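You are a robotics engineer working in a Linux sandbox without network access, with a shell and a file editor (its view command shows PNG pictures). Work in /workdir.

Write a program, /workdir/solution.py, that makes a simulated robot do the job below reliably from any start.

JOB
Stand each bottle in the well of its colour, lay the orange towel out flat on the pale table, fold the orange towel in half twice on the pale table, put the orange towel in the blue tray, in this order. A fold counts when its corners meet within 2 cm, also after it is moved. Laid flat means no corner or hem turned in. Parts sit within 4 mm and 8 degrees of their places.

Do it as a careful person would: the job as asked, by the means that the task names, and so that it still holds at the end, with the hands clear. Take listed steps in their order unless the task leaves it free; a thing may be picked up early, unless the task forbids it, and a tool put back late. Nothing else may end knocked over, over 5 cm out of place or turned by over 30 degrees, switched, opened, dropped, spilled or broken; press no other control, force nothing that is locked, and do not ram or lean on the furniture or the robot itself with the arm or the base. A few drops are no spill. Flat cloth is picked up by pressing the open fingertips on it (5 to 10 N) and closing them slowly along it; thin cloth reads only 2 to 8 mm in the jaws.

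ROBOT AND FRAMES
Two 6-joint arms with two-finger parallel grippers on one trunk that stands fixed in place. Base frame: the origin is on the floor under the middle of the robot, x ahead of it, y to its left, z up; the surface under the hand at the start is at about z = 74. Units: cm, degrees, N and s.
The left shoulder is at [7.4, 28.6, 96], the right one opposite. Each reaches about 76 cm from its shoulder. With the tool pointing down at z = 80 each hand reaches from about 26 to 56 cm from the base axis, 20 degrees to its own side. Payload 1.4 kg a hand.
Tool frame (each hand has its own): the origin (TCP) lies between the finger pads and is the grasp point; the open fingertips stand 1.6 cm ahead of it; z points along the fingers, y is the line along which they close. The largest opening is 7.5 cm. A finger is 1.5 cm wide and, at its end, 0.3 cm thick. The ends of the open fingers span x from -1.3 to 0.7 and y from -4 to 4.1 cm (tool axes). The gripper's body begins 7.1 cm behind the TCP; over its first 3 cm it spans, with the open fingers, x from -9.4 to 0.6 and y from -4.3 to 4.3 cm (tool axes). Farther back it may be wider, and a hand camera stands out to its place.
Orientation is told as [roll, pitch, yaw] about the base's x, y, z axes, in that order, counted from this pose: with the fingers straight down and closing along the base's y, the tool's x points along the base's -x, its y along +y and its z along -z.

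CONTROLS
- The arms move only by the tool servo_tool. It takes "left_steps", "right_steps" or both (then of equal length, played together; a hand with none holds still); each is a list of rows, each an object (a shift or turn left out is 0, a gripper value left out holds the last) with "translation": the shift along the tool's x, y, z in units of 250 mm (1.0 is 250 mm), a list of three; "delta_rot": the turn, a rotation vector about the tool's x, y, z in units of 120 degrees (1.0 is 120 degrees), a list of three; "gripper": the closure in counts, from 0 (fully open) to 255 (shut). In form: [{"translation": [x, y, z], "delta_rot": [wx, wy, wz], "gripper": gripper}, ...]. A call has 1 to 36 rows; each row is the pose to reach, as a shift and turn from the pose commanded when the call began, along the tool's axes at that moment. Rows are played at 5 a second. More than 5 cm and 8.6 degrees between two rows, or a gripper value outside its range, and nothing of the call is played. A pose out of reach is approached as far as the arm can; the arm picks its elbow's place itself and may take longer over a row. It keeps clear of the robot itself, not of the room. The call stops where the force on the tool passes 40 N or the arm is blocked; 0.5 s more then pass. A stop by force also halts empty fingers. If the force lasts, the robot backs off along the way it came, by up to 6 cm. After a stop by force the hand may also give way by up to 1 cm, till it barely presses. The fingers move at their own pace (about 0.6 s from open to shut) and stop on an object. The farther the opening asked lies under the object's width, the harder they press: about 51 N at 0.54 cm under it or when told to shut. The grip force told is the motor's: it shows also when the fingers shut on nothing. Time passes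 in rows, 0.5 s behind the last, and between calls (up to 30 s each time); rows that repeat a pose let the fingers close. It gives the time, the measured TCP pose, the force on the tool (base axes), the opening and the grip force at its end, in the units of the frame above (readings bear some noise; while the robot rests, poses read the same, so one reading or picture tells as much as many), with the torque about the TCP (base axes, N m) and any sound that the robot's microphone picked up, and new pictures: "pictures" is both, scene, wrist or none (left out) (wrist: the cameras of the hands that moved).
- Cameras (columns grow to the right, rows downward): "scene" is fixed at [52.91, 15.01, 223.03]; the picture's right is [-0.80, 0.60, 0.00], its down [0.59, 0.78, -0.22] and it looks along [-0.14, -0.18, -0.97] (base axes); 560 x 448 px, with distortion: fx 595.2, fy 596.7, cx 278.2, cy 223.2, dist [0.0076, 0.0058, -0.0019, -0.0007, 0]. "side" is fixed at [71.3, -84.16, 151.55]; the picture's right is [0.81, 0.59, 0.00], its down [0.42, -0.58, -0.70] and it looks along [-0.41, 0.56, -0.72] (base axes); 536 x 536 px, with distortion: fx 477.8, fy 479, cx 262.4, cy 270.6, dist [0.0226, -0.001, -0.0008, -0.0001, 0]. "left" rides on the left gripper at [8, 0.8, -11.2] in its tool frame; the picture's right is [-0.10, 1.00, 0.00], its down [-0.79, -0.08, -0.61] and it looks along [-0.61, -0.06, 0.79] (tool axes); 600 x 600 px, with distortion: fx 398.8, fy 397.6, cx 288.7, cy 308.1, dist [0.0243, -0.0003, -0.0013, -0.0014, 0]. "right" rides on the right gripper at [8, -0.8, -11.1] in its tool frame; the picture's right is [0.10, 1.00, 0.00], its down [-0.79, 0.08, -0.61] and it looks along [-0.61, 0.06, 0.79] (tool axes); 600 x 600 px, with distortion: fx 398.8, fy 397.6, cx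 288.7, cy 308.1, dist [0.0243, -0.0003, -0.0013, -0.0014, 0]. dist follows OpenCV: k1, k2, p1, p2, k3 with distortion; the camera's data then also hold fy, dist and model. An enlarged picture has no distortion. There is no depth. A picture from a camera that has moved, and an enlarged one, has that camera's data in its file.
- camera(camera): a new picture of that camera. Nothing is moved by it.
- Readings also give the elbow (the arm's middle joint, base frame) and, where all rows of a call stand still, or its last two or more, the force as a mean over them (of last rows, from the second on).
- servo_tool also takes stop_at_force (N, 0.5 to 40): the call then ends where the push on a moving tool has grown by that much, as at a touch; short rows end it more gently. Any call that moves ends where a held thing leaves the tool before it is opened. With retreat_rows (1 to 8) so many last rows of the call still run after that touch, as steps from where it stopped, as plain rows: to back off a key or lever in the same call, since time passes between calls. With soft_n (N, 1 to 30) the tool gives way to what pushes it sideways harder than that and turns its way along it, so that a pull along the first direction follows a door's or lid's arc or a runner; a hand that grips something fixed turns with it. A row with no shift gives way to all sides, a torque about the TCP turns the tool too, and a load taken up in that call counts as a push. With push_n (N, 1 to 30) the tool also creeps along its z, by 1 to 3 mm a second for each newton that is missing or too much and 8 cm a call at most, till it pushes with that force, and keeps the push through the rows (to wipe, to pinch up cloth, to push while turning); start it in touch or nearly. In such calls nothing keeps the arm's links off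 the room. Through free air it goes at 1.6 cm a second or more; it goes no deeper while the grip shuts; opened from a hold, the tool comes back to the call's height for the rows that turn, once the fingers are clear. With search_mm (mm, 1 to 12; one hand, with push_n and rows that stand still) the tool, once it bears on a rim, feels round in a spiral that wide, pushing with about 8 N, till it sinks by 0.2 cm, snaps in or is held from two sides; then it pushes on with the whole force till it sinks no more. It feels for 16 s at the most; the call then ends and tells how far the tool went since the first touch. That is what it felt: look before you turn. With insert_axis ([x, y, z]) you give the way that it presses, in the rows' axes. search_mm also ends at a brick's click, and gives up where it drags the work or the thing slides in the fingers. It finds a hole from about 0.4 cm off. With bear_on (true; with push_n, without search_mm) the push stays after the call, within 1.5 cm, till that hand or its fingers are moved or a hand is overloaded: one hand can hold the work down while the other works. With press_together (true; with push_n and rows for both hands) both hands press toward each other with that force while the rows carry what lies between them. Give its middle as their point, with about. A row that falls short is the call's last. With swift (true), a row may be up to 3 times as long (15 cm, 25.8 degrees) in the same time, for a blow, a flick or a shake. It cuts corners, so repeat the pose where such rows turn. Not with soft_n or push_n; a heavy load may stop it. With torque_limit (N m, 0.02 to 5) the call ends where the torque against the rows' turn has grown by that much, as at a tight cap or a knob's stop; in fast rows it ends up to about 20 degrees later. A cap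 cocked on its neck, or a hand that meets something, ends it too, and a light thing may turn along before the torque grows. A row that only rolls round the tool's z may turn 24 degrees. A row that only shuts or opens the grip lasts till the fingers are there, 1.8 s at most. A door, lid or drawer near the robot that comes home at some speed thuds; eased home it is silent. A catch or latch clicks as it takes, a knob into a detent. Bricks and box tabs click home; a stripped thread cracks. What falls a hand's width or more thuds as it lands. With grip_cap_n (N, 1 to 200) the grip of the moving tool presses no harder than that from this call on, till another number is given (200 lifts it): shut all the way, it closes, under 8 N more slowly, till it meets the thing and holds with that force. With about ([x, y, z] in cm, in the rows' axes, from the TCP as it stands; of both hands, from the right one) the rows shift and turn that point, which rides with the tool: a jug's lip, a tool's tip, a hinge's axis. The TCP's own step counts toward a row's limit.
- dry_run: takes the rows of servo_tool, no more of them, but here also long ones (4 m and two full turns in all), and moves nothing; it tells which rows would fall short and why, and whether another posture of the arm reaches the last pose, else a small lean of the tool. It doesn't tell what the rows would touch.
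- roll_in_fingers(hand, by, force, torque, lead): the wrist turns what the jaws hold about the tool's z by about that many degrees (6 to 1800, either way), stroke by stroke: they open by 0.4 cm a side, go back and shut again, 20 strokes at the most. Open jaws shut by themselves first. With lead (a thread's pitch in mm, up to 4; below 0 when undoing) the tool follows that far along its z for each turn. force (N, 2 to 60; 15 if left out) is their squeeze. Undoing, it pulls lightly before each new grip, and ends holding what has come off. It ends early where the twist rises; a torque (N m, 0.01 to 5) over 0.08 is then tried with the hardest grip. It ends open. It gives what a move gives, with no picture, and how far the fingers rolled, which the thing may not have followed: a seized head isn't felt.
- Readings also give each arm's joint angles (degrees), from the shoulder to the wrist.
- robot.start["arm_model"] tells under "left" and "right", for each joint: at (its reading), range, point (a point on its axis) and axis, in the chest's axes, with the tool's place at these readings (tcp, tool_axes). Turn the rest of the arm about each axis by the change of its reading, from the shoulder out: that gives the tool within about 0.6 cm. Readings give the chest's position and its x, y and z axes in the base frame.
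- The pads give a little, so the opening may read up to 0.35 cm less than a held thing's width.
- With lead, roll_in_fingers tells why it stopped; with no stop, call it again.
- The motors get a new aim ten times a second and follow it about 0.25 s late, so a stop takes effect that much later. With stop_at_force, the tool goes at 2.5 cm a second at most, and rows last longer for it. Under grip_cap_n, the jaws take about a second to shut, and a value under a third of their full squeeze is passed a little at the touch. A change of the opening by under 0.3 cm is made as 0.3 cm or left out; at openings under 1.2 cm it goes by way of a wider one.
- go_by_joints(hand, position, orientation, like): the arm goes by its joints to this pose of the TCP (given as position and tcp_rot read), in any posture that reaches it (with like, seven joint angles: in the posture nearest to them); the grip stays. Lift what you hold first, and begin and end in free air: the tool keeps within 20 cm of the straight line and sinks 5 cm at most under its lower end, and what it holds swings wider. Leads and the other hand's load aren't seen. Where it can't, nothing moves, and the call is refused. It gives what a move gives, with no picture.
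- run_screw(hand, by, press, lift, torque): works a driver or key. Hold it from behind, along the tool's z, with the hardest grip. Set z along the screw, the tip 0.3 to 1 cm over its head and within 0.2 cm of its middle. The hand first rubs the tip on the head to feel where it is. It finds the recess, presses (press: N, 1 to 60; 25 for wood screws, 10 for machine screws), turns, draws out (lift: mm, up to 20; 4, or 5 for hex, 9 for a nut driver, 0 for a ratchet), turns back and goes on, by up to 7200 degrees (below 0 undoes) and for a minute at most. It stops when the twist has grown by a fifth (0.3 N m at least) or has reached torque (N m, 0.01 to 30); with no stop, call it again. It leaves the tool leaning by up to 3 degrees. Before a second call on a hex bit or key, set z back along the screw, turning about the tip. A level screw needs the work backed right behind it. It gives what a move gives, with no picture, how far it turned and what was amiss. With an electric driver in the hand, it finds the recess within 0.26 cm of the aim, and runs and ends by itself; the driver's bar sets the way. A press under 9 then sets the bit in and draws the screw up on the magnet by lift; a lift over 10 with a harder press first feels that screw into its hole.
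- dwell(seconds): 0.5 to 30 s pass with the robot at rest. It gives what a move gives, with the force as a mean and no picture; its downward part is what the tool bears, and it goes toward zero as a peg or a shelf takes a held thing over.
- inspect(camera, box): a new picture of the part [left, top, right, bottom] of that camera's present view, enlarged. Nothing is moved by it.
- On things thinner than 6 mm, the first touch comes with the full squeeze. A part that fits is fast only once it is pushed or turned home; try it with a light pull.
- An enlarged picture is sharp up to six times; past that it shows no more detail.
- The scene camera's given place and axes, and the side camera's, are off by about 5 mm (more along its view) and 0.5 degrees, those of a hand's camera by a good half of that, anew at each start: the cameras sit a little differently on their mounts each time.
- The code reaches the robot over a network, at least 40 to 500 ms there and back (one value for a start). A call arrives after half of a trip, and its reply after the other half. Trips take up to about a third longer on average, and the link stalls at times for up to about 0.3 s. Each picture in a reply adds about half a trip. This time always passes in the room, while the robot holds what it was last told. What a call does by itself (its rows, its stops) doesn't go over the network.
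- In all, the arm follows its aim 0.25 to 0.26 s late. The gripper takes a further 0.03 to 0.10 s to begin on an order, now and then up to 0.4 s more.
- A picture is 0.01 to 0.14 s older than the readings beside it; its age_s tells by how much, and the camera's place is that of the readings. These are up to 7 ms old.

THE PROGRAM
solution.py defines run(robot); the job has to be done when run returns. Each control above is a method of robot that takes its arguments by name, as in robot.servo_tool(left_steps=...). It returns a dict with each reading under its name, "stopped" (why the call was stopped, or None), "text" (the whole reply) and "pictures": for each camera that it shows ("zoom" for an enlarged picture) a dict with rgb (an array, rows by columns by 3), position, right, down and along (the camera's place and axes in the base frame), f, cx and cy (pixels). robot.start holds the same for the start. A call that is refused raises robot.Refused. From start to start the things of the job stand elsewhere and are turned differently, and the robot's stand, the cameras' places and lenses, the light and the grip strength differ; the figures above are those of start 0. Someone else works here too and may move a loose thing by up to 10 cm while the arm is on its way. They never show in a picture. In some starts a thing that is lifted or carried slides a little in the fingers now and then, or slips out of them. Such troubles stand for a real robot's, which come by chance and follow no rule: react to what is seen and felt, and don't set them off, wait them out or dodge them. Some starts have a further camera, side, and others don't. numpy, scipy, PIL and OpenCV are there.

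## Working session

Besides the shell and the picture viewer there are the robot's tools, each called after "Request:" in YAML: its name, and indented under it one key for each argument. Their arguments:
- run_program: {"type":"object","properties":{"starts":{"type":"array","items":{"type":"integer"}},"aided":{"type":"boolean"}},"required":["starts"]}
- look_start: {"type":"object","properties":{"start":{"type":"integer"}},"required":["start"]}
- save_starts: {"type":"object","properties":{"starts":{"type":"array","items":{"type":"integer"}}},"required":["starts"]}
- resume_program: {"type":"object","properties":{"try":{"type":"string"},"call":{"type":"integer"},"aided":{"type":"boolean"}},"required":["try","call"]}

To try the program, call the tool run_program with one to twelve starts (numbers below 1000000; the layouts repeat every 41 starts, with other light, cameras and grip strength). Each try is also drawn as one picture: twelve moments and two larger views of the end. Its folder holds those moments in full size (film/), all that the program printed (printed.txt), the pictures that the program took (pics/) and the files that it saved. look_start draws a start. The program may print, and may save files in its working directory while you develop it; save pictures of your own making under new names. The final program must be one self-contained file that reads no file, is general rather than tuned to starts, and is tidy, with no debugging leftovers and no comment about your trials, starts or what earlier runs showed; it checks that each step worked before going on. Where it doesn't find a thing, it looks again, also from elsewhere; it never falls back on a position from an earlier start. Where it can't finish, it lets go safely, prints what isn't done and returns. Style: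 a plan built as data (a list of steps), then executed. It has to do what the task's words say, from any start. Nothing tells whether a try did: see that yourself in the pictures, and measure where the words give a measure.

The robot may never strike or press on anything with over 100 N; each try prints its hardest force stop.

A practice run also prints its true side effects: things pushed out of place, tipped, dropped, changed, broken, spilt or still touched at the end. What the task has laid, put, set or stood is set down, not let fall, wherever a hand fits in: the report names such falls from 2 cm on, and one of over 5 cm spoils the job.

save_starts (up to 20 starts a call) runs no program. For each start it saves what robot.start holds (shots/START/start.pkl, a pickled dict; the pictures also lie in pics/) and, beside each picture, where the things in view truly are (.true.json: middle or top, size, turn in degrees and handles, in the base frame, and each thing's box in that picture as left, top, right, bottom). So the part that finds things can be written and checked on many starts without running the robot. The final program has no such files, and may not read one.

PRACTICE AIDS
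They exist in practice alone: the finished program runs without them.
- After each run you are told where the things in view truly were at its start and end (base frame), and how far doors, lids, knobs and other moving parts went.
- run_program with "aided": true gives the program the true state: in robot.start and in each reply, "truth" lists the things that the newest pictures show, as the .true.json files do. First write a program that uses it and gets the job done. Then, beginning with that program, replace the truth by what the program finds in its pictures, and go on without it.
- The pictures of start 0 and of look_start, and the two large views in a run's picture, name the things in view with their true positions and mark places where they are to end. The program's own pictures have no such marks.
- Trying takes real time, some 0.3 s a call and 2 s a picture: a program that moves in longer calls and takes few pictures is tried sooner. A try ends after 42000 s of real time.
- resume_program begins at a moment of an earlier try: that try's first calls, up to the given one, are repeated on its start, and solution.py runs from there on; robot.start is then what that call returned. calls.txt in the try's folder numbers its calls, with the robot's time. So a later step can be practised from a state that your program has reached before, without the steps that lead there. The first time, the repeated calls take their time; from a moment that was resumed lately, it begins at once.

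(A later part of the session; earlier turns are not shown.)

```bash
cd /workdir; cat src/p1_base.py
```

```text
"""Stand five bottles in their wells, then flatten, fold and put away a towel.

All lengths are in cm and all angles in degrees, in the robot's base frame.
The arms are first calibrated against the scene camera, using the grain of the table.
run() then builds the plan as a list of steps and carries it out, checking each step.
"""
import contextlib
import itertools
from collections import Counter, namedtuple
from functools import partial

import cv2
import numpy as np
from scipy.ndimage import gaussian_filter1d, minimum_filter1d
from scipy.optimize import least_squares, linear_sum_assignment
from scipy.spatial.transform import Rotation

TABLE_Z = 74.0
UP = np.array([0.0, 0.0, 1.0])
HANDS = {"left": 1, "right": -1}
FINGERS_DOWN = np.diag([-1.0, 1.0, -1.0])
FULL_OPENING = 7.5
FINGERTIP = np.array([-0.1, 0.0, 1.6])
WRIST = np.array([-4.4, 0.0, -16.63])
UPPER_ARM, FOREARM, FOREARM_BEND, WRIST_LINK = 26.4, 25.224, 13.76, 7.4
JOINT_RANGE = np.array([[-140, 140], [-88, 118], [20, 175], [-88, 88], [-88, 88], [-118, 118]])
# The wrist follows only while it is bent by no more than this beyond the elbow.
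WRIST_OVER_ELBOW = 39.0
TRAVEL_Z = 88.0

Pose = namedtuple("Pose", "p R")


class Trouble(Exception):
    """An attempt did not go as planned."""


# ---------------------------------------------------------------- geometry

def turn(axes, degrees):
    return Rotation.from_euler(axes, degrees, degrees=True).as_matrix()


def turn_by(vector):
    turns = Rotation.from_rotvec(np.reshape(vector, (-1, 3)), degrees=True)
    return turns.as_matrix().reshape(*np.shape(vector), 3)


def turn_vector(matrix):
    return Rotation.from_matrix(matrix).as_rotvec(degrees=True)


def norm(v):
    return np.linalg.norm(v, axis=-1)


def unit(v):
    return np.asarray(v, float) / np.maximum(norm(v), 1e-9)[..., None]


def heading(degrees):
    a = np.radians(degrees)
    return np.stack([np.cos(a), np.sin(a), 0 * a], -1)


def bearing(v):
    return np.degrees(np.arctan2(v[..., 1], v[..., 0]))


def wrapped(degrees):
    return (degrees + 180) % 360 - 180


def at_height(p, z):
    p = np.asarray(p, float)
    return np.stack([p[..., 0], p[..., 1], 0 * p[..., 0] + z], -1)


def attitude(yaw, lean=0.0, side=0.0):
    """Axes of a tool turned by yaw, whose fingers lean toward yaw and to the left of that."""
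    yaw, lean, side = np.broadcast_arrays(yaw, lean, side)
    return (turn_by(yaw[..., None] * UP) @ turn_by(np.stack([side, -lean, 0 * yaw], -1))
            @ FINGERS_DOWN)


def yaw_of(R):
    M = R @ FINGERS_DOWN
    return np.degrees(np.arctan2(M[..., 1, 0] - M[..., 0, 1], M[..., 0, 0] + M[..., 1, 1]))


def combinations(*values):
    return np.array(list(itertools.product(*values)), float).T


def tip_pose(tip, R):
    return Pose(np.asarray(tip, float) - R @ FINGERTIP, R)


def frame(origin, facing):
    return Pose(np.asarray(origin, float), turn("z", facing))


def shifted(pose, by):
    return Pose(pose.p + by, pose.R)


def placed(pose, points):
    return pose.p + np.asarray(points, float) @ pose.R.T


def chosen(poses, index):
    return Pose(poses.p[index], poses.R[index])


def stacked(poses):
    return Pose(*map(np.array, zip(*poses)))


def local(pose, points):
    return (points - pose.p) @ pose.R


def circle(radius, z=0.0, count=24):
    return radius * heading(np.arange(count) * 360 / count) + z * UP


def rectangle(length, width):
    return np.array([[1, 1, 0], [-1, 1, 0], [-1, -1, 0], [1, -1, 0]]) * [length / 2, width / 2, 0]


# ---------------------------------------------------------------- arm model

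def shoulder(hand):
    return np.array([6.0, 30.0 * HANDS[hand], 96.0])


def skeleton(hand, q):
    """The elbow, the forearm's end, the wrist's motor and the tool's pose at joint angles q."""
    pitch = q[..., 1] + q[..., 2] + q[..., 3] - 180
    out = heading(q[..., 0])

    def link(length, degrees):
        a = np.radians(degrees)[..., None]
        return length * (np.sin(a) * out + np.cos(a) * UP)

    elbow = shoulder(hand) + 2 * out + link(UPPER_ARM, q[..., 1])
    end = elbow + link(FOREARM, q[..., 1] + q[..., 2] - FOREARM_BEND)
    wrist = end - link(WRIST_LINK, pitch)
    R = (turn_by(q[..., :1] * UP) @ turn_by(np.multiply.outer(pitch, [0, 1, 0]))
         @ turn_by(q[..., 4:5] * [1, 0, 0]) @ turn_by(q[..., 5:] * UP) @ FINGERS_DOWN)
    return elbow, end, wrist + link(6.3, pitch + 90), Pose(wrist - R @ WRIST, R)


def forward(hand, q):
    return skeleton(hand, np.asarray(q, float))[3]


def inverse(hand, pose):
    """Joint angles for a pose; one that is too far away gives a straight elbow."""
    w = pose.p + pose.R @ WRIST - shoulder(hand)
    swing = bearing(w)
    M = turn_by(-swing[..., None] * UP) @ pose.R @ FINGERS_DOWN
    pitch = np.arctan2(M[..., 0, 2], M[..., 2, 2])
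    tilt = -np.arcsin(np.clip(M[..., 1, 2], -1, 1))
    roll = np.arctan2(M[..., 1, 0], M[..., 1, 1])
    r = norm(w[..., :2]) + WRIST_LINK * np.sin(pitch) - 2
    z = w[..., 2] + WRIST_LINK * np.cos(pitch)
    cosine = (r * r + z * z - UPPER_ARM ** 2 - FOREARM ** 2) / (2 * UPPER_ARM * FOREARM)
    bend = np.arccos(np.clip(cosine, -1, 1))
    lift = np.arctan2(r, z) - np.arctan2(FOREARM * np.sin(bend), UPPER_ARM + FOREARM * np.cos(bend))
    bend = bend + np.radians(FOREARM_BEND)
    return np.degrees(np.stack(
        [np.radians(swing), lift, bend, np.pi + pitch - lift - bend, tilt, roll], -1))


def joint_slack(q):
    """Degrees left before the first joint comes to its end; below 0 is out of reach."""
    return np.minimum(np.minimum(q - JOINT_RANGE[:, 0], JOINT_RANGE[:, 1] - q).min(-1),
                      WRIST_OVER_ELBOW + q[..., 2] - q[..., 3])


def joint_errors(q, errors):
    """True minus read joint angles: six zero offsets, and the sag of four joints."""
    lift, fore, pitch, tilt = np.radians(
        [q[..., 1], q[..., 1] + q[..., 2] - FOREARM_BEND, q[..., 1:4].sum(-1) - 180, q[..., 4]])
    lever = np.sin(fore) - 0.35 * np.sin(pitch)
    load = np.stack([0 * lift, (np.sin(lift) + lever) / 2, lever, -np.sin(pitch),
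                     -np.sin(tilt) * np.cos(pitch), 0 * lift], -1)
    return errors[:6] + load * np.r_[0, errors[6:10], 0]


# Six joint offsets, four sags, and the shift and turn of the hand camera on its mount.
USUAL_ERRORS = np.r_[np.zeros(6), 0, 0.45, 0.55, 0.13, np.zeros(6)]
ERROR_SPREAD = np.r_[1.2, 0.7, 0.9, 2, 2, 2, [0.25] * 4, [0.22] * 3, [0.25] * 3]


class Arm:
    """One arm: converts between true poses and those that its motors read and are told."""

    def __init__(self, hand, reading):
        self.hand = hand
        self.errors = USUAL_ERRORS
        self.take(reading)
        self.told = self.read
        view = View.of(reading["pictures"][hand])
        self.mount = Pose(local(self.read, view.pose.p), self.read.R.T @ view.pose.R)
        self.camera = View(view.rgb, view.K, self.mount)

    def take(self, reading):
        self.read = Pose(np.array(reading[self.hand + "_position"], float),
                         turn("xyz", reading[self.hand + "_tcp_rot"]) @ FINGERS_DOWN)
        self.opening = reading[self.hand + "_grip_width"]
        self.force = np.array(reading[self.hand + "_force"], float)

    def truly(self, pose, errors=None):
        q = inverse(self.hand, pose)
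        return forward(self.hand, q + joint_errors(q, self.errors if errors is None else errors))

    def joints_for(self, pose):
        q = inverse(self.hand, pose)
        return q - joint_errors(q, self.errors)

    def slack(self, pose):
        return joint_slack(self.joints_for(pose))

    def command(self, pose):
        """The pose to tell the motors so that the tool truly comes to this one, or nearest."""
        q = self.joints_for(pose)
        bend = max(0, JOINT_RANGE[2, 0] - q[2], (q[3] - q[2] - WRIST_OVER_ELBOW) / 1.5)
        q[1:4] += [-bend / 2, bend, -bend / 2]
        return forward(self.hand, np.clip(q, *(JOINT_RANGE + [0.3, -0.3]).T))

    def camera_pose(self, read, errors):
        tool = self.truly(read, errors)
        return Pose(tool.p + tool.R @ (self.mount.p + errors[10:13]),
                    tool.R @ turn_by(errors[13:16]) @ self.mount.R)

    @property
    def pose(self):
        return self.truly(self.read)

    @property
    def aim(self):
        return self.truly(self.told)

    @property
    def tip(self):
        return placed(self.pose, FINGERTIP)

    def between(self, a, b, fractions):
        """Poses on the way from a to b: straight where the joints allow it."""
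        t = np.asarray(fractions)[:, None]
        line = a.p + t * (b.p - a.p)
        straight = Pose(line, a.R @ turn_by(t * turn_vector(a.R.T @ b.R)))
        qa, qb = inverse(self.hand, a), inverse(self.hand, b)
        swung = forward(self.hand, qa + t * (qb - qa))
        least = min(0.2, joint_slack(qa), joint_slack(qb)) - 0.1
        for way in (straight, Pose(line, swung.R)):
            if joint_slack(inverse(self.hand, way)).min() >= least:
                return way
        return swung


# ---------------------------------------------------------------- pictures

class Grid:
    """A level raster: its rows run along x and its columns along y."""

    def __init__(self, low, high, step):
        self.low, self.step = np.array(low[:2], float), step
        self.shape = tuple(np.ceil((np.array(high[:2]) - self.low) / step).astype(int))

    @classmethod
    def around(cls, centre, radius, step):
        return cls(np.asarray(centre) - radius, np.asarray(centre) + radius, step)

    def point(self, cells, z=TABLE_Z):
        return at_height(self.low + self.step * np.asarray(cells, float), z)

    def points(self, z=TABLE_Z):
        return self.point(np.moveaxis(np.indices(self.shape), 0, -1), z)

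    def corners(self, z=TABLE_Z):
        return self.point(np.array([[0, 0], [0, 1], [1, 1], [1, 0]]) * self.shape, z)

    def pixel(self, points):
        return ((np.asarray(points)[..., :2] - self.low) / self.step)[..., ::-1]


class View:
    """A picture freed of distortion, with the pose of its camera."""

    def __init__(self, rgb, K, pose):
        self.rgb, self.K, self.pose = rgb, K, pose
        self.balance = np.ones(3)

    @classmethod
    def of(cls, picture):
        K = np.array([[picture["f"], 0, picture["cx"]],
                      [0, picture.get("fy", picture["f"]), picture["cy"]], [0, 0, 1]], float)
        rgb = np.ascontiguousarray(picture["rgb"], np.uint8)
        if picture.get("dist") is not None:
            rgb = cv2.undistort(rgb, K, np.array(picture["dist"], float))
        axes = np.array([picture[k] for k in ("right", "down", "along")], float).T
        return cls(rgb, K, Pose(np.array(picture["position"], float), axes))

    def pixel(self, points):
        seen = local(self.pose, np.asarray(points, float)) @ self.K.T
        return seen[..., :2] / np.maximum(seen[..., 2:], 1e-3)

    def ray(self, pixels):
        return at_height(pixels, 1) @ np.linalg.inv(self.K).T @ self.pose.R.T

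    def point(self, pixels, z):
        ray = self.ray(pixels)
        return self.pose.p + ray * (z - self.pose.p[2]) / np.minimum(ray[..., 2:], -1e-3)

    def table_points(self):
        return self.point(np.indices(self.rgb.shape[1::-1]).T, TABLE_Z)

    def shows(self, points, border=0):
        px = self.pixel(points)
        return np.all((px >= border) & (px < np.array(self.rgb.shape[1::-1]) - 1 - border), -1)

    def from_above(self, image, grid, z=TABLE_Z):
        """The image, as it falls on a grid at height z."""
        H = self.K @ self.pose.R.T @ np.c_[[0, grid.step, 0], [grid.step, 0, 0],
                                           grid.point([0, 0], z) - self.pose.p]
        flat = cv2.warpPerspective(image, H, grid.shape[::-1],
                                   flags=cv2.INTER_LINEAR | cv2.WARP_INVERSE_MAP)
        rows, columns = np.ogrid[:grid.shape[0], :grid.shape[1]]
        flat[H[2, 0] * columns + H[2, 1] * rows + H[2, 2] < 1] = 0
        return flat


def sample(image, pixels):
    pixels = np.asarray(pixels, np.float32)
    flat = pixels.reshape(-1, pixels.shape[-2] if pixels.ndim > 1 else 1, 2)
    values = cv2.remap(np.asarray(image, np.float32), flat, None, cv2.INTER_LINEAR)
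    return values.reshape(pixels.shape[:-1] + image.shape[2:])


def blurred(image, sigma):
    return cv2.GaussianBlur(np.asarray(image, np.float32), (0, 0), sigma)


def morph(mask, operation, radius):
    disc = cv2.getStructuringElement(cv2.MORPH_ELLIPSE, (2 * radius + 1,) * 2)
    return cv2.morphologyEx(mask.astype(np.uint8), operation, disc) > 0


def hull_mask(shape, pixels):
    mask = np.zeros(shape[:2], np.uint8)
    corners = np.round(np.clip(pixels, -9000, 9000)).astype(np.int32).reshape(-1, 2)
    return cv2.fillConvexPoly(mask, cv2.convexHull(corners), 1) > 0


def patches(mask, least=1):
    """The connected parts of a mask with at least so many pixels, the largest first."""
    count, labels, stats, _ = cv2.connectedComponentsWithStats(mask.astype(np.uint8))
    areas = stats[:, cv2.CC_STAT_AREA]
    return [labels == k for k in 1 + np.argsort(-areas[1:count])[:12] if areas[k] >= least]


# ---------------------------------------------------------------- the robot

OUT_OF_REACH = "out of reach"


class Rig:
    """The robot's controls in terms of true poses and calibrated views."""

    def __init__(self, robot):
        self.robot = robot
        self.arms = {hand: Arm(hand, robot.start) for hand in HANDS}
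        self.scene = View.of(robot.start["pictures"]["scene"])
        self.balance = {camera: np.ones(3) for camera in ("scene", *HANDS)}

    def call(self, control, **arguments):
        try:
            reply = getattr(self.robot, control)(**arguments)
        except self.robot.Refused as refusal:
            raise Trouble(f"{control} was refused: {refusal}") from None
        for arm in self.arms.values():
            if arm.hand + "_position" in reply:
                arm.take(reply)
        return reply

    def look(self, points):
        """An enlarged scene picture that takes in these points."""
        px = self.scene.pixel(points)
        size = np.array(self.scene.rgb.shape[1::-1])
        span = size * np.clip((np.ptp(px, axis=0) / size).max(), 1 / 6, 1)
        corner = np.clip((px.min(0) + px.max(0) - span) / 2, 0, size - span)
        if span[0] > 0.9 * size[0]:
            picture = self.call("camera", camera="scene")["pictures"]["scene"]
        else:
            box = [int(v) for v in (*corner, *(corner + span))]
            picture = self.call("inspect", camera="scene", box=box)["pictures"]["zoom"]
        view = View.of(picture)
        view.pose, view.balance = self.scene.pose, self.balance["scene"]
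        dbg_view(self, view, "scene")  #dbg
        return view

    def look_around(self, centre, radius):
        return self.look(centre + circle(radius))

    def hand_view(self, hand):
        view = View.of(self.call("camera", camera=hand)["pictures"][hand])
        arm = self.arms[hand]
        view.pose, view.balance = arm.camera_pose(arm.read, arm.errors), self.balance[hand]
        dbg_view(self, view, hand)  #dbg
        return view

    def commands(self, ways, speed):
        """For each hand, the poses to tell it row by row so that it passes its waypoints."""
        rows = {hand: [] for hand in ways}
        now = {hand: self.arms[hand].told for hand in ways}

        def told(hand, goal, count):
            arm = self.arms[hand]
            return arm.between(now[hand], arm.command(goal), np.linspace(0, 1, count + 1))

        def excess(leg):
            angles = norm(turn_vector(leg.R[:-1].transpose(0, 2, 1) @ leg.R[1:]))
            return max(norm(np.diff(leg.p, axis=0)).max() / min(speed / 5, 4.8), angles.max() / 8.3)

        for goals in zip(*ways.values()):
            count = 12
            for attempt in range(6):
                legs = [told(hand, goal, count) for hand, goal in zip(ways, goals)]
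                worst = max(map(excess, legs))
                if attempt and worst <= 1:
                    break
                count = max(1, int(np.ceil(count * worst)))
            for hand, leg in zip(ways, legs):
                rows[hand] += [Pose(p, R) for p, R in zip(leg.p[1:], leg.R[1:])]
                now[hand] = rows[hand][-1]
        return rows

    def steps(self, hand, poses, openings=None):
        origin = self.arms[hand].told
        steps = [{"translation": (local(origin, pose.p) / 25).tolist(),
                  "delta_rot": (turn_vector(origin.R.T @ pose.R) / 120).tolist()} for pose in poses]
        for step, opening in zip(steps, [] if openings is None else openings):
            step["gripper"] = int(round(255 * np.clip(1 - opening / FULL_OPENING, 0, 1)))
        return steps

    def move(self, ways, speed=23.0, opening=None, rest=0, loaded=False, **options):
        """Lead hands through their waypoints together; gives the reason if that was cut short.

        opening is one width for all rows, or a list of widths for the first rows.
        loaded tells that the hands press or pull, and so may rest away from their aim.
        """
        rows = self.commands(ways, speed)
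        count = max(len(next(iter(rows.values()))), np.size(opening)) + rest
        rows = {hand: poses + poses[-1:] * (count - len(poses)) for hand, poses in rows.items()}
        if opening is not None:
            opening = np.pad(np.atleast_1d(opening), (0, count), "edge")
        for first in range(0, count, 36):
            part = slice(first, first + 36)
            widths = None if opening is None else opening[part]
            steps = {hand + "_steps": self.steps(hand, rows[hand][part], widths) for hand in rows}
            reply = self.call("servo_tool", **steps, **options)
            stopped = OUT_OF_REACH if OUT_OF_REACH in reply["text"] else reply["stopped"]
            for hand in rows:
                arm, goal = self.arms[hand], rows[hand][part][-1]
                if norm(arm.read.p - goal.p) > 1.5 and not (stopped or loaded or options):
                    self.call("dwell", seconds=0.8)
                dbg_move(self, hand, goal, reply, options)  #dbg
                missed = (norm(arm.read.p - goal.p) > 0.45
                          or norm(turn_vector(goal.R.T @ arm.read.R)) > 1.5)
                unturned = norm(turn_vector(goal.R.T @ arm.told.R)) < 1
                if stopped or "push_n" in options or missed and not loaded:
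                    arm.told = Pose(arm.read.p, goal.R if options and unturned else arm.read.R)
                else:
                    arm.told = goal
            if stopped:
                return stopped
        return None

    def travel(self, ways, **options):
        """A move that has to run to its end."""
        stopped = self.move(ways, **options)
        if stopped:
            raise Trouble(stopped)

    def go(self, hand, *poses, **options):
        self.travel({hand: poses}, **options)

    def settle(self, hand, goal, tolerance):
        """Make up for what friction and sag leave between a hand and its goal, short of a touch."""
        arm = self.arms[hand]
        for _ in range(4):
            miss, twist = goal.p - arm.pose.p, turn_vector(goal.R @ arm.pose.R.T)
            there = norm(miss * [1, 1, 0.5]) < tolerance and norm(twist) < 12 * tolerance
            if there or miss[2] < -0.25 and arm.force[2] > 5:
                break
            self.go(hand, Pose(arm.aim.p + 0.8 * miss, turn_by(0.6 * twist) @ arm.aim.R))

    def set_jaws(self, hands, opening, **options):
        return self.move({hand: [self.arms[hand].aim] for hand in hands}, opening=opening,
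                         **options)

    def allows(self, hand, poses):
        """Whether the robot's own check finds these poses in reach, one after the other."""
        arm = self.arms[hand]
        steps = self.steps(hand, [arm.command(pose) for pose in poses])
        try:
            text = self.call("dry_run", **{hand + "_steps": steps})["text"]
        except Trouble:
            return False
        dbg("dry run", poses[-1].p, text)  #dbg
        return "fall short" not in text
```

```bash
cd /workdir; cat src/p2_reach.py src/p3_calibrate.py; cat dev/v.py dev/f9.py; ls runs | tail -30
```

```text
# ---------------------------------------------------------------- reaching past things

Box = namedtuple("Box", "pose half rounding")


def ball(centre, radius):
    return Box(Pose(centre, np.eye(3)), np.zeros(3), radius)


def box_distance(box, points):
    over = np.abs(local(box.pose, points)) - box.half
    return norm(np.maximum(over, 0)) + np.minimum(over.max(-1), 0) - box.rounding


# The plate that bears the arms, the mast between them, and the unseen corner behind the left one.
OWN_BODY = [Box(frame([0, 0, 82.5], 0), np.array([16.7, 60, 3.7]), 0),
            Box(frame([-6, 0, 125], 0), np.array([4, 3, 40]), 2),
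            Box(frame([-20, 46, 120], 0), np.array([20, 6, 30]), 0)]
ARM_RADIUS = 4.6
# Distance from the fingertip, and the finger's breadth and thickness there.
FINGER_SHAPE = [(0.15, 1.5, 0.3), (1, 1.9, 0.45), (2, 2.4, 0.7), (3, 3.5, 1), (4, 4.8, 1.4),
                (5.5, 7, 2.2)]
# Balls (x, y, z, radius) for the gripper's body, its motor, the wrist and the camera.
HAND_BULK = ([(x, y, -7.4, 1.5) for x in (-0.8, -4.4, -8) for y in (-3.1, 0, 3.1)]
             + [(-4.4, 0, -11.5, 3.3), (*WRIST, 3.5), (4, 0, -11.5, 1.5), (8.9, 0, -12.3, 2.3)])
# A few large balls for the room that the hands leave each other.
HAND_ROOM = [(0, 0, -1, 3.5), (-4.8, 0, -7.5, 8.3), (*WRIST, 4), (8.9, 0, -12.3, 4.2)]


def hand_balls(opening=None):
    """Balls that stand for a hand; without an opening, for shut fingers and only coarsely."""
    if opening is None:
        return [(0, 0, 0.6, 1), (-1, 0, -3, 2.2)] + HAND_BULK
    return [(0.7 - thick / 2 - share * (broad - thick), side * (opening + thick) / 2,
             FINGERTIP[2] - back, thick / 2) for back, broad, thick in FINGER_SHAPE
            for share in (0, 0.5, 1) for side in (-1, 1)] + HAND_BULK


def arm_balls(hand, poses, balls):
    """Centres and radii of a hand's balls in these poses, and of seven more for the forearm."""
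    balls = np.array(balls, float)
    elbow, end, motor, _ = skeleton(hand, inverse(hand, poses))
    centres = poses.p[..., None, :] + balls[:, :3] @ np.swapaxes(poses.R, -1, -2)
    return (np.concatenate([centres, motor[..., None, :], np.linspace(end, elbow, 6, axis=-2)], -2),
            np.r_[balls[:, 3], [3.8] * 7])


def clearance(hand, poses, obstacles, opening=None, other=None):
    """For each pose, the least gap to the table, the obstacles, the robot and the other hand."""
    centres, radii = arm_balls(hand, poses, hand_balls(opening))
    gaps = [box_distance(box, centres) - radii for box in OWN_BODY + obstacles]
    gaps.append((centres[..., 2] - TABLE_Z - radii)[..., -7 - len(HAND_BULK):])
    near = centres[..., :-7, :] - shoulder(hand)
    for link in (centres[..., -1:, :] - shoulder(hand), -10 * UP):
        share = np.clip((near * link).sum(-1) / (link * link).sum(-1), 0, 1)
        gaps.append(norm(near - share[..., None] * link) - ARM_RADIUS - radii[:-7])
    if other is not None:
        centres, radii = arm_balls(hand, poses, HAND_ROOM)
        others, sizes = arm_balls(opposite(hand), other, HAND_ROOM)
        gaps.append((norm(centres[..., None, :] - others) - sizes).min(-1) - radii)
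    return np.min([gap.min(-1) for gap in gaps], axis=0)


def opposite(hand):
    return "right" if hand == "left" else "left"


def tightness(gap):
    return np.where(gap > 0.15, 5 * np.clip(1 - gap / 2.5, 0, 1) ** 2, np.inf)


def awkwardness(rig, hand, poses, obstacles, opening=None, other=None):
    """A cost for each pose that rises near obstacles and the joints' ends, to infinity."""
    slack = rig.arms[hand].slack(poses)
    cost = np.where(slack > 1.5, 4 * np.clip(1 - slack / 14, 0, 1) ** 2, np.inf)
    fit = np.isfinite(cost)
    if fit.any():
        cost[fit] += tightness(clearance(hand, chosen(poses, fit), obstacles, opening, other))
    return cost


def swing(hand, a, b, count):
    """Waypoints from pose a to pose b, with all joints turning evenly."""
    return [forward(hand, q)
            for q in np.linspace(inverse(hand, a), inverse(hand, b), count + 1)[1:]]


def route(rig, hand, goal, obstacles):
    """Six waypoints that take a raised hand to a raised goal, clear of the obstacles."""
    arm = rig.arms[hand]
    straight = arm.between(arm.aim, goal, np.arange(1, 7) / 6)
    ends = inverse(hand, stacked([arm.aim, goal]))
    ways = [swing(hand, arm.aim, goal, 6), [chosen(straight, k) for k in range(6)]]
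    for facing in (-20 * HANDS[hand], ends[:, 0].mean()):
        ahead = forward(hand, [facing, 12, 96, 62, 0, ends[:, 5].mean()])
        ways.append(swing(hand, arm.aim, ahead, 3) + swing(hand, ahead, goal, 3))

    def risk(way):
        poses = stacked([pose for a, b in zip([arm.aim] + way, way) for pose in swing(hand, a, b, 2)])
        room = np.minimum(clearance(hand, poses, obstacles, arm.opening),
                          3 + poses.p[:, 2] - min(arm.aim.p[2], goal.p[2], TRAVEL_Z + 3))
        return round(np.sum(np.maximum(1.5 - room, 0) ** 3))

    return min(ways, key=risk)


def approach(rig, goals, obstacles, **options):
    """Take raised hands to raised goals: together, or else one after the other, or else back again."""
    def ways(hands):
        return {hand: route(rig, hand, goals[hand], obstacles) for hand in hands}

    def astray(hand):
        return norm(rig.arms[hand].pose.p - goals[hand].p) > 2

    starts = {hand: rig.arms[hand].aim for hand in goals}
    stopped = rig.move(ways(goals), **options)
    if stopped == OUT_OF_REACH:
        for hand in (*goals, *goals):
            stopped = rig.move(ways([hand]), **options)
    for hand in filter(astray, goals):
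        stopped = stopped or rig.move({hand: [goals[hand]]}, **options)
    if stopped or any(map(astray, goals)):
        for hand, start in starts.items():
            rig.move({hand: route(rig, hand, start, obstacles)})
        raise Trouble(stopped or "the arms are in each other's way")


def descend(rig, hand, goal, tolerance):
    """Ease a hand straight down to its goal."""
    above = rig.arms[hand].pose.p[2] - goal.p[2]
    if above > 2:
        rig.go(hand, *(shifted(goal, z * UP) for z in (0.6 * above, 1.2, 0)))
    rig.settle(hand, goal, tolerance)


def raise_hands(rig, obstacles, hands=tuple(HANDS)):
    """Draw low hands up to the height at which they pass over everything."""
    ways = {}
    for hand in hands:
        arm = rig.arms[hand]
        rise = TRAVEL_Z - placed(arm.aim, FINGERTIP)[2]
        if rise > 1:
            shift = at_height(combinations((-6, -3, 0, 3, 6), (-6, -3, 0, 3, 6)).T, rise)
            turns = np.tile(arm.aim.R, (len(shift), 1, 1))
            cost = norm(shift[:, :2]) + sum(np.minimum(awkwardness(
                rig, hand, Pose(arm.aim.p + share * shift, turns), obstacles, arm.opening), 30)
                for share in (0.3, 0.6, 1))
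            ways[hand] = [shifted(arm.aim, shift[cost.argmin()])]
    if ways and rig.move(ways):
        for hand, way in ways.items():
            rig.move({hand: way})


# Joint angles that hold an arm over the robot's own plate, or folded back behind it.
RESTING = {
    "left": [(-60, -3, 103, 70, 0, 0), (-85, -3, 103, 70, 0, 0), (-6, -55, 135, -60, 0, 0)],
    "right": [(-50, -3, 103, 70, 0, 0), (-90, -3, 103, 70, 0, 0), (-115, -3, 103, 70, 0, 0)],
}


def make_way(rig, hand, obstacles):
    """Rest a raised hand on its own side, unless it is there already."""
    if HANDS[hand] * rig.arms[hand].pose.p[1] < 25:
        rest = max(RESTING[hand], key=lambda q: -abs(q[0] - 40 * HANDS[hand]))
        approach(rig, {hand: forward(hand, rest)}, obstacles)


def hidden_by(hand, pose, eye, points):
    """Which points an arm in this pose hides from the eye."""
    centres, radii = arm_balls(hand, pose, hand_balls())
    centres = np.vstack([centres, np.linspace(centres[-1], shoulder(hand), 6)]) - eye
    widths = np.arcsin(np.minimum((np.r_[radii, [ARM_RADIUS] * 6] + 1.5) / norm(centres), 1))
    return (unit(points - eye) @ unit(centres).T > np.cos(widths)).any(-1)


def behind_arms(rig, points):
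    return np.any([hidden_by(hand, arm.pose, rig.scene.pose.p, points)
                   for hand, arm in rig.arms.items()], axis=0)


def clear_view(rig, points, obstacles, hands=tuple(HANDS)):
    """Rest those arms that hide any of these points from the scene camera; they must be raised."""
    ways = {}
    for hand in hands:
        now = inverse(hand, rig.arms[hand].aim)
        best = min([now] + RESTING[hand], key=lambda q: 1e-4 * np.abs(now - q).max()
                   + hidden_by(hand, forward(hand, q), rig.scene.pose.p, points).mean())
        if best is not now:
            ways[hand] = route(rig, hand, forward(hand, best), obstacles)
    if ways:
        rig.travel(ways)


# ---------------------------------------------------------------- calibration

GRAIN_GRID = Grid((16, -45), (88, 55), 0.125)
WOOD = np.array([170.0, 140.0, 98.0])
# Reach from the shoulder, swing toward the middle, height, lean and spin of the hands.
CALIBRATION_STATIONS = [(29, 30, 94, -5, 55), (41, 20, 91, -6, 45), (57, 15, 95, 35, -10),
                        (42, 18, 92, 15, -65), (31, 15, 96, 10, -20)]


def wood_grain(view, reach=300.0):
    """The bare table in a view from above: its grain, where that shows, and its colour."""
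    flat = view.from_above(view.rgb, GRAIN_GRID).astype(np.float32)
    soft = blurred(flat, 1.5) + 1
    red, yellow = np.log(soft[..., 0] / soft[..., 1]), np.log(soft[..., 1] / soft[..., 2])
    bare = (soft[..., 1] > 25) & (red > 0.03) & (red < 0.5) & (yellow > 0.12) & (yellow < 0.85)
    bare &= hull_mask(bare.shape, GRAIN_GRID.pixel(view.pose.p + circle(reach)))
    if bare.sum() < 100:
        return 0 * red, bare, None
    bare &= (abs(red - np.median(red[bare])) < 0.1) & (abs(yellow - np.median(yellow[bare])) < 0.2)
    colour = np.median(soft[bare], axis=0)
    bare = morph(bare, cv2.MORPH_ERODE, 3)

    def mean(image, sigma):
        return blurred(image * bare, sigma) / (blurred(bare, sigma) + 1e-4)

    light = np.log(flat.mean(2) + 5)
    grain = mean(light, 0.9) - mean(light, 3)
    return bare * grain / np.sqrt(mean(grain ** 2, 5) + 1e-5), bare, colour


def match_grain(chart, view, search):
    """Pairs of table points: where the view puts a patch of grain, and where the chart has it."""
    half = 20
    grain, bare, _ = wood_grain(view, 1.5 * (view.pose.p[2] - TABLE_Z))
    usable = cv2.blur((bare & (chart != 0)).astype(np.float32), (2 * half + 1,) * 2) > 0.75
    wide = half + search
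    pairs = []
    for i, j in itertools.product(*(range(wide, n - wide, 24) for n in chart.shape)):
        if not usable[i, j]:
            continue
        score = cv2.matchTemplate(chart[i - wide:i + wide + 1, j - wide:j + wide + 1],
                                  grain[i - half:i + half + 1, j - half:j + half + 1],
                                  cv2.TM_CCOEFF_NORMED)
        a, b = np.unravel_index(score.argmax(), score.shape)
        if score[a, b] > 0.4 and min(a, b) > 0 and max(a, b) < 2 * search:
            fine = [0.5 * (s[0] - s[2]) / (s[0] - 2 * s[1] + s[2] - 1e-9)
                    for s in (score[a - 1:a + 2, b], score[a, b - 1:b + 2])]
            pairs.append([(i, j), (i + a - search + fine[0], j + b - search + fine[1])])
    return GRAIN_GRID.point(np.reshape(pairs, (-1, 2, 2)))


def locate_camera(chart, view):
    """The pose at which a hand camera's view fits the chart of the grain, or None."""
    view = View(view.rgb, view.K, view.pose)
    for search, tolerance, share in ((40, 0.3, 0.0), (10, 0.15, 0.3), (4, 0.15, 0.55)):
        pairs = match_grain(chart, view, search)
        if len(pairs) < 10:
            return None
        H, agree = cv2.findHomography(pairs[:, 0, :2], pairs[:, 1, :2], cv2.RANSAC, tolerance)
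        if H is None or agree.sum() < max(8 + 20 * share, share * len(pairs)):
            return None
        pairs = pairs[agree[:, 0] > 0]

        def misfit(change):
            rays = (pairs[:, 0] - view.pose.p) @ turn_by(change[3:]).T
            eye = view.pose.p + change[:3]
            miss = eye + rays * (TABLE_Z - eye[2]) / rays[:, 2:] - pairs[:, 1]
            return np.r_[miss[:, :2].ravel() / 0.04, change / [1, 1, 1, 3, 3, 3]]

        change = least_squares(misfit, np.zeros(6), loss="soft_l1").x
        view.pose = Pose(view.pose.p + change[:3], turn_by(change[3:]) @ view.pose.R)
    return view.pose


def recharted(pose, change):
    """A pose after the chart is shifted, turned and scaled (in per cent) on the table."""
    middle, R = np.array([45.0, 0.0, TABLE_Z]), turn("z", change[2])
    return Pose(middle + (pose.p - middle) @ R.T * (1 + change[3] / 100) + at_height(change, 0),
                R @ pose.R)


def fit_errors(rig, sightings):
    """Set the arms' errors from (read tool pose, seen camera pose) pairs; gives the chart's."""
    known = {hand: [stacked(poses) for poses in zip(*pairs)]
             for hand, pairs in sightings.items() if pairs}

    def misfit(values):
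        terms = [values[:4] / [1.8, 1.8, 1.3, 0.6]]
        for (hand, arm), errors in zip(rig.arms.items(), values[4:].reshape(2, -1)):
            terms.append((errors - USUAL_ERRORS) / ERROR_SPREAD)
            if hand in known:
                model = arm.camera_pose(known[hand][0], errors)
                seen = recharted(known[hand][1], values[:4])
                miss = np.c_[(seen.p - model.p) / 0.1,
                             turn_vector(seen.R @ model.R.transpose(0, 2, 1)) / 0.22]
                terms.append((miss / (1 + (norm(miss)[:, None] / 6) ** 2) ** 0.3).ravel())
        return np.concatenate(terms)

    values = np.concatenate([np.zeros(4)] + [arm.errors for arm in rig.arms.values()])
    values = least_squares(misfit, values, max_nfev=15).x
    for arm, errors in zip(rig.arms.values(), values[4:].reshape(2, -1)):
        arm.errors = errors
    dbg("calibration", [len(s) for s in sightings.values()], values[:4], "cost", np.sum(misfit(values) ** 2))  #dbg
    return values[:4]


def chart_table(rig):
    """The grain of the table as the scene camera sees it."""
    tiles = [wood_grain(rig.look_around(np.array([x, y, TABLE_Z]), 24))
             for x, y in itertools.product((38, 66), (-15, 22))]
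    colours = [colour for _, _, colour in tiles if colour is not None]
    if not colours:
        raise Trouble("the table is not in the picture")
    rig.balance["scene"] = WOOD / np.mean(colours, axis=0)
    cover = np.maximum(sum(bare.astype(int) for _, bare, _ in tiles), 1)
    return (sum(grain for grain, _, _ in tiles) / cover).astype(np.float32)


def calibrate(rig, room):
    """Find how the arms and the cameras truly lie, and the cameras' colour casts."""
    rig.travel({hand: [Pose(np.clip(arm.aim.p, [0, -30, 96], [60, 30, 130]), arm.aim.R)]
                for hand, arm in rig.arms.items()})
    clear_view(rig, Grid((26, -30), (70, 35), 6).points(), [])
    chart = chart_table(rig)
    sightings, colours = {hand: [] for hand in HANDS}, {hand: [] for hand in HANDS}
    change = np.zeros(4)
    for visit, (reach, inward, z, lean, spin) in enumerate(2 * CALIBRATION_STATIONS):
        again = visit >= len(CALIBRATION_STATIONS)
        if again and min(map(len, sightings.values())) >= 4:
            break
        approach(rig, {hand: Pose(at_height(shoulder(hand) + (reach + 2 * again)
                                            * heading(-side * inward), z),
                                  attitude(-side * inward, lean) @ turn("z", -side * spin))
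                       for hand, side in HANDS.items()}, [], opening=0.0, rest=1)
        for hand, arm in rig.arms.items():
            view = rig.hand_view(hand)
            view.pose = recharted(view.pose, -change)
            seen = locate_camera(chart, view)
            if seen is not None and norm(turn_vector(seen.R @ view.pose.R.T)) < 12:
                sightings[hand].append((arm.read, seen))
                colours[hand].append(wood_grain(view, 45)[2])
        change = fit_errors(rig, sightings)
    if min(map(len, sightings.values())) < 2:
        raise Trouble("the hand cameras could not be matched to the scene camera")
    rig.scene.pose = recharted(rig.scene.pose, change)
    for hand in HANDS:
        rig.balance[hand] = WOOD / np.median(colours[hand], axis=0)
    room.calibrated = True


#!/usr/bin/env python3
# v.py run cols size first last [name]: views from views.pkl
import sys,glob,cv2
sys.path.insert(0,'/workdir/dev')
from common import *
def views(run):
    import sol
    out=[]
    with open(f'/workdir/runs/{run}/views.pkl','rb') as f:
        while True:
            try: d=pickle.load(f)
            except EOFError: break
            v=sol.View(cv2.imdecode(d['jpg'],1),d['K'],sol.Pose(*d['pose']));v.balance=d['balance'];v.n=d['n'];v.name=d['name'];v.truth=d['truth'];v.tools={h:sol.Pose(*p) for h,p in d['tools'].items()};v.openings=d['openings'];out.append(v)
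    return out
if __name__=='__main__':
    a=sys.argv;V=[v for v in views(a[1]) if int(a[4])<=v.n<=int(a[5]) and (len(a)<7 or v.name in a[6:])]
    montage([v.rgb for v in V],int(a[2]),'/workdir/viz/a.jpg',[v.n for v in V],int(a[3]));print(len(V))
#!/usr/bin/env python3
# f9.py RUNNO [v]: layers 2,3,4 relative to 1 (a = out over hems, b = out over open side), from fold 2 on; frame from the next TOWEL line / given facing
import sys,re,os,glob,numpy as np
np.set_printoptions(precision=1,suppress=True,linewidth=220,floatmode='fixed',sign=' ')
V=len(sys.argv)>2
for d in sorted(glob.glob(f'/workdir/runs/{sys.argv[1]}*')):
    L=open(d+'/log.txt').read().split('\n');on=False;order=None;print(os.path.basename(d),*[l.split('VARIANT')[1] for l in L if 'VARIANT' in l]);tag=''
    for i,l in enumerate(L):
        if 'STEP fold the towel in half again' in l:
            on=True
            p=[k for k in L[:i] if 'TRUE' in k][-1]
            c=np.array(re.search(r'TRUE \[(.*?)\]',p)[1].split(),float).reshape(4,3)
            near=np.argsort(c[:,0])[:2];far=np.argsort(c[:,0])[2:]
            near=near[np.argsort(-c[near,2])];far=far[np.argsort(c[far,2])]
            order=list(far)+list(near);c=c0=c[order]
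            print('    half  a12 %.1f b12 %.1f | a34 %.1f b34(unfolded) %.1f'%(c[0,1]-c[1,1],c[1,0]-c[0,0],c[3,1]-c[2,1],c[3,0]-c[2,0]))
        if 'STEP lay' in l: on=False
        if on and re.search('STEP|TROUBLE|pat ',l): tag+=' '+re.sub(r'^\[.*?\] ','',l)[:22]
        if on and 'TRUE' in l:
            c=np.array(re.search(r'TRUE \[(.*?)\]',l)[1].split(),float).reshape(4,3)[order]
            m=re.search(r'TOWEL area \S+ at \[(.*?)\] (\S+) sides \[(.*?)\] ragged (\S+)',L[i-1])
            if m and float(m[3].split()[1])>20 and float(m[3].split()[0])>20: print('    eased a12 %.1f b12 %.1f | a34 %.1f b34(unfolded) %.1f   moved'%(c[0,1]-c[1,1],c[1,0]-c[0,0],c[3,1]-c[2,1],c[3,0]-c[2,0]),*(c-c0));tag=''
            elif m:
                mid=c.mean(0)[:2]-np.array(m[1].split(),float);ang=np.radians(float(m[2])+90*np.arange(4));D=np.c_[np.cos(ang),np.sin(ang)]
                a=D[(D@mid).argmax()];b=np.array([-a[1],a[0]]);r=c-c[0];q=np.c_[r[:,:2]@a,r[:,:2]@b,r[:,2]];dd=lambda i,j:np.hypot(*(q[i]-q[j])[:2])
                print('   ',l[:10],*q[1:],' 12 %.1f 34 %.1f 23 %.1f 14 %.1f |%.1f %.1f'%(dd(0,1),dd(2,3),dd(1,2),dd(0,3),dd(0,2),dd(1,3)),'sides',np.array(m[3].split(),float),tag);tag=''
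            elif V: print('         ',l[:10],c[0]-[0,0,74],'raw',*(c[1:]-c[0]),tag);tag=''
069_start3
069_start4
069_start5
069_start6
069_start7
069_start9
070_start1
070_start10
070_start11
070_start12
070_start13
070_start2
070_start3
070_start4
070_start5
070_start6
070_start7
070_start9
071_start1
071_start10
071_start11
071_start12
071_start13
071_start2
071_start3
071_start4
071_start5
071_start6
071_start7
071_start9
```

```bash
cd /workdir; grep -v "   mv\|  carry" runs/071_start2/log.txt | cut -c1-200 | sed -n 1,75p; ls runs/071_start2 | head -50
```

```text
[0 0s] STEP calibrate the arms and the cameras 1
[9 8s] calibration [1, 1] [ 0.77 -1.17 -2.36 -0.07] cost 12.14
[12 11s] calibration [2, 2] [ 0.79 -1.58 -1.93 -0.17] cost 19.56
[15 15s] calibration [3, 3] [ 0.75 -1.89 -2.15 -0.07] cost 29.62
[18 20s] calibration [4, 4] [ 0.7  -1.99 -2.24  0.11] cost 34.27
[21 23s] calibration [5, 5] [ 0.72 -2.   -2.18  0.2 ] cost 37.72
[21 23s] STEP find the bottles' holder 1
[24 26s] holder fit 1486 1486 0.09 [-0.02 -0.09  0.    0.   -0.01  0.07]
[24 26s] bottle red [np.float64(0.11), np.float64(1.96), np.float64(1.94)] [46.28 31.54 74.9 ] [0. 0. 1.]
[24 26s] bottle purple [np.float64(1.48), np.float64(0.07), np.float64(0.27)] [30.58 22.01 75.45] [-1.    0.07  0.  ]
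[24 26s] bottle yellow [np.float64(0.28), np.float64(2.34), np.float64(2.05)] [38.68  7.33 74.  ] [0. 0. 1.]
[24 26s] bottle blue [np.float64(1.53), np.float64(0.1), np.float64(0.29)] [30.46 31.96 75.45] [-1.   -0.03  0.  ]
[24 26s] bottle green [np.float64(0.2), np.float64(2.27), np.float64(2.08)] [38.74 17.18 74.9 ] [0. 0. 1.]
[24 26s] STEP stand each bottle in its well 1
[24 26s] INSERT red 1.34 left [ 0.  0. -1.] 5.0
[27 38s] before grip red 0.09 [0.01 0.11 0.  ]
[32 45s] holder fit 759 759 0.1 [ 0.22  0.    0.03  0.01 -0.03 -0.1 ]
[34 46s] holder fit 1027 1027 0.12 [-0.02 -0.06  0.03 -0.08  0.24  0.02]
[35 48s] aligned [-0.02 -0.02  0.73]
[36 49s] lowered 1.46 [-0.   -0.06  1.56]
[37 50s] lowered -0.1 [-0.09 -0.13  0.07]
[41 53s] STEP stand each bottle in its well 2
[41 53s] INSERT yellow 1.29 left [ 0.  0. -1.] 5.0
[43 60s] before grip yellow 0.09 [-0.01 -0.35  0.  ]
[48 67s] holder fit 1097 1139 0.13 [-0.32 -0.05  0.06  0.14  0.54 -0.71]
[50 68s] holder fit 1044 1110 0.12 [ 0.12 -0.04 -0.04  0.18 -0.73  0.44]
[51 70s] aligned [-0.06  0.08  0.68]
[52 71s] lowered 1.44 [-0.05 -0.13  1.51]
[53 72s] lowered -0.1 [ 0.08 -0.04  1.01]
[55 90s] SEARCHED [-0.34 -0.22 -1.2 ]
[61 96s] holder fit 1407 1477 0.11 [-0.06 -0.05 -0.01 -0.   -0.03 -0.37]
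[61 96s] bottle red [np.float64(0.62), np.float64(2.26), np.float64(2.28)] [46.32  5.84 74.  ] [0. 0. 1.]
[61 96s] bottle purple [np.float64(1.47), np.float64(0.07), np.float64(0.26)] [30.56 22.01 75.45] [-1.    0.07  0.  ]
[61 96s] bottle yellow [np.float64(1.28), np.float64(0.51), np.float64(0.61)] [46.14 15.21 76.35] [-0.98  0.19  0.  ]
[61 96s] bottle blue [np.float64(1.53), np.float64(0.1), np.float64(0.29)] [30.46 31.95 75.45] [-1.   -0.03  0.  ]
[61 96s] bottle green [np.float64(0.21), np.float64(2.14), np.float64(2.15)] [38.37 17.3  74.9 ] [0. 0. 1.]
[61 96s] STEP stand each bottle in its well 3
[61 96s] TROUBLE no grip takes the red bottle to its well
[63 102s] holder fit 1408 1485 0.11 [-0.07 -0.04 -0.01 -0.   -0.12  0.36]
[63 102s] bottle red [np.float64(0.81), np.float64(2.62), np.float64(2.58)] [46.85  5.75 74.  ] [0. 0. 1.]
[63 102s] bottle purple [np.float64(1.48), np.float64(0.08), np.float64(0.27)] [30.57 22.02 75.45] [-1.    0.07  0.  ]
[63 102s] bottle yellow [np.float64(1.3), np.float64(0.52), np.float64(0.59)] [46.17 15.16 76.35] [-0.98  0.22  0.  ]
[63 102s] bottle blue [np.float64(1.5), np.float64(0.13), np.float64(0.3)] [30.45 31.98 75.45] [-1.   -0.03  0.  ]
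[63 102s] bottle green [np.float64(0.17), np.float64(1.73), np.float64(1.65)] [38.43 17.3  74.9 ] [0. 0. 1.]
[63 102s] STEP stand each bottle in its well 4
[63 102s] INSERT green 1.54 left [ 0.  0. -1.] 5.0
[65 107s] before grip green 0.55 [ 0.19 -0.07  0.  ]
[70 115s] holder fit 524 561 0.14 [-0.21  0.18  0.01  0.01  1.25 -1.  ]
[72 117s] holder fit 793 890 0.15 [ 0.05 -0.2  -0.07  0.15 -0.18  0.14]
[73 118s] aligned [-0.05 -0.    0.77]
[74 119s] lowered 1.49 [-0.1   0.    1.66]
[75 120s] lowered -0.1 [-0.04 -0.11  0.14]
[79 123s] STEP stand each bottle in its well 5
[79 123s] STAND purple 1.07 left [ 0.97 -0.    0.26] 5.0 [26.    5.   75.45] False
[81 127s] before grip purple 0.03 [-0.09 -0.21  0.  ]
[88 138s] lowered -0.1 [-0.21  0.24 -0.06]
[92 142s] STAND purple 0.53 left [ 0.74 -0.   -0.67] 5.0 [23.  3. 74.] True
[95 147s] before grip purple 0.03 [-0.27 -0.21  0.  ]
[101 160s] lowered -0.1 [0.2  0.13 0.1 ]
[104 162s] INSERT purple 1.24 left [ 0.  0. -1.] 5.0
[106 166s] before grip purple 0.06 [0.13 0.03 0.  ]
[112 173s] holder fit 693 730 0.14 [ 0.36 -0.16 -0.07 -0.02  0.35 -1.49]
[114 175s] holder fit 812 861 0.12 [-0.05  0.15  0.11  0.07 -1.15  1.98]
[117 178s] aligned [-0.02 -0.04  0.53]
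[118 179s] lowered 1.37 [-0.2  -0.05  1.99]
[120 194s] SEARCHED [ 0.34  0.28 -2.46]
[124 197s] STEP stand each bottle in its well 6
[124 197s] STAND yellow 3.77 left [ 0.74 -0.   -0.67] 5.0 [35.  21.  74.9] True
[127 203s] before grip yellow 0.45 [-2.32  0.82  0.  ]
[133 214s] lowered -0.1 [0.58 0.07 0.48]
[137 218s] INSERT yellow 1.22 left [ 0.  0. -1.] 5.0
[139 223s] before grip yellow 0.04 [0.49 1.02 0.  ]
[144 230s] holder fit 725 762 0.12 [-0.11 -0.03  0.2   0.07 -5.1   0.42]
[146 232s] holder fit 637 840 0.14 [ 0.15  0.07  0.11 -0.06  1.3  -0.5 ]
[148 234s] aligned [ 0.03 -0.06  0.64]
cal.pkl
calls.txt
d027_b.jpg
d043_b.jpg
d065_b.jpg
d081_b.jpg
d095_b.jpg
d106_b.jpg
d127_b.jpg
d139_b.jpg
d160_b.jpg
d175_b.jpg
d187_b.jpg
film
film.png
log.txt
pics
printed.txt
solution.py
views.pkl
```

```bash
cd /workdir; python3 dev/v.py 071_start2 3 520 24 63; sed -n 1,400p runs/071_start2/log.txt | grep -n "^\[5[0-9] " | cut -c1-330
```

```text
11
60:[50 68s] holder fit 1044 1110 0.12 [ 0.12 -0.04 -0.04  0.18 -0.73  0.44]
61:[51 70s]    mv l tip [47.11 14.98 82.24] err [-0.15 -0.05 -0.02] 0.45 F [-2.   0.8 -0.6] w 2.73   
62:[51 70s] aligned [-0.06  0.08  0.68]
63:[52 71s]    mv l tip [47.31 14.96 80.78] err [ 0.04 -0.05  0.05] 0.45 F [ 2.5 -1.2 -0.2] w 2.73   
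64:[52 71s] lowered 1.44 [-0.05 -0.13  1.51]
65:[53 72s]    mv l tip [47.21 15.03 80.27] err [-0.06  0.    1.16] 0.75 F [-1.7 -3.3 20. ] w 2.73   
66:[53 72s] lowered -0.1 [ 0.08 -0.04  1.01]
67:[54 73s]    mv l tip [47.36 14.95 80.47] err [ 0.06 -0.06  0.35] 0.48 F [-3.7  0.2  1.6] w 2.73   
68:[55 90s]    mv l tip [47.18 14.56 80.35] err [-0.18 -0.44  0.19] 2.71 F [ 3.3 -0.2  4.5] w 2.73 {'push_n': 6, 'search_mm': 6, 'insert_axis': [0.006313461209784732, -0.010386310691722106, 0.9999261296504697]}  ['the left tool went since the first touch: [0.02, -0.14, -0.08]']
69:[55 90s] SEARCHED [-0.34 -0.22 -1.2 ]
70:[56 91s]    mv l tip [46.43 14.24 80.04] err [-0.72 -0.3  -0.29] 0.6 F [-0.7  0.   1.6] w 3.93 {'grip_cap_n': 200}  
71:[57 92s]    mv l tip [46.16 14.51 84.2 ] err [-1.01 -0.04 -0.63] 0.28 F [-0.6  0.  -0.6] w 3.93   
72:[58 93s]    mv l tip [46.15 14.52 87.97] err [-0.03  0.02 -0.04] 0.11 F [ 1.4 -0.7 -0.4] w 3.93   
```

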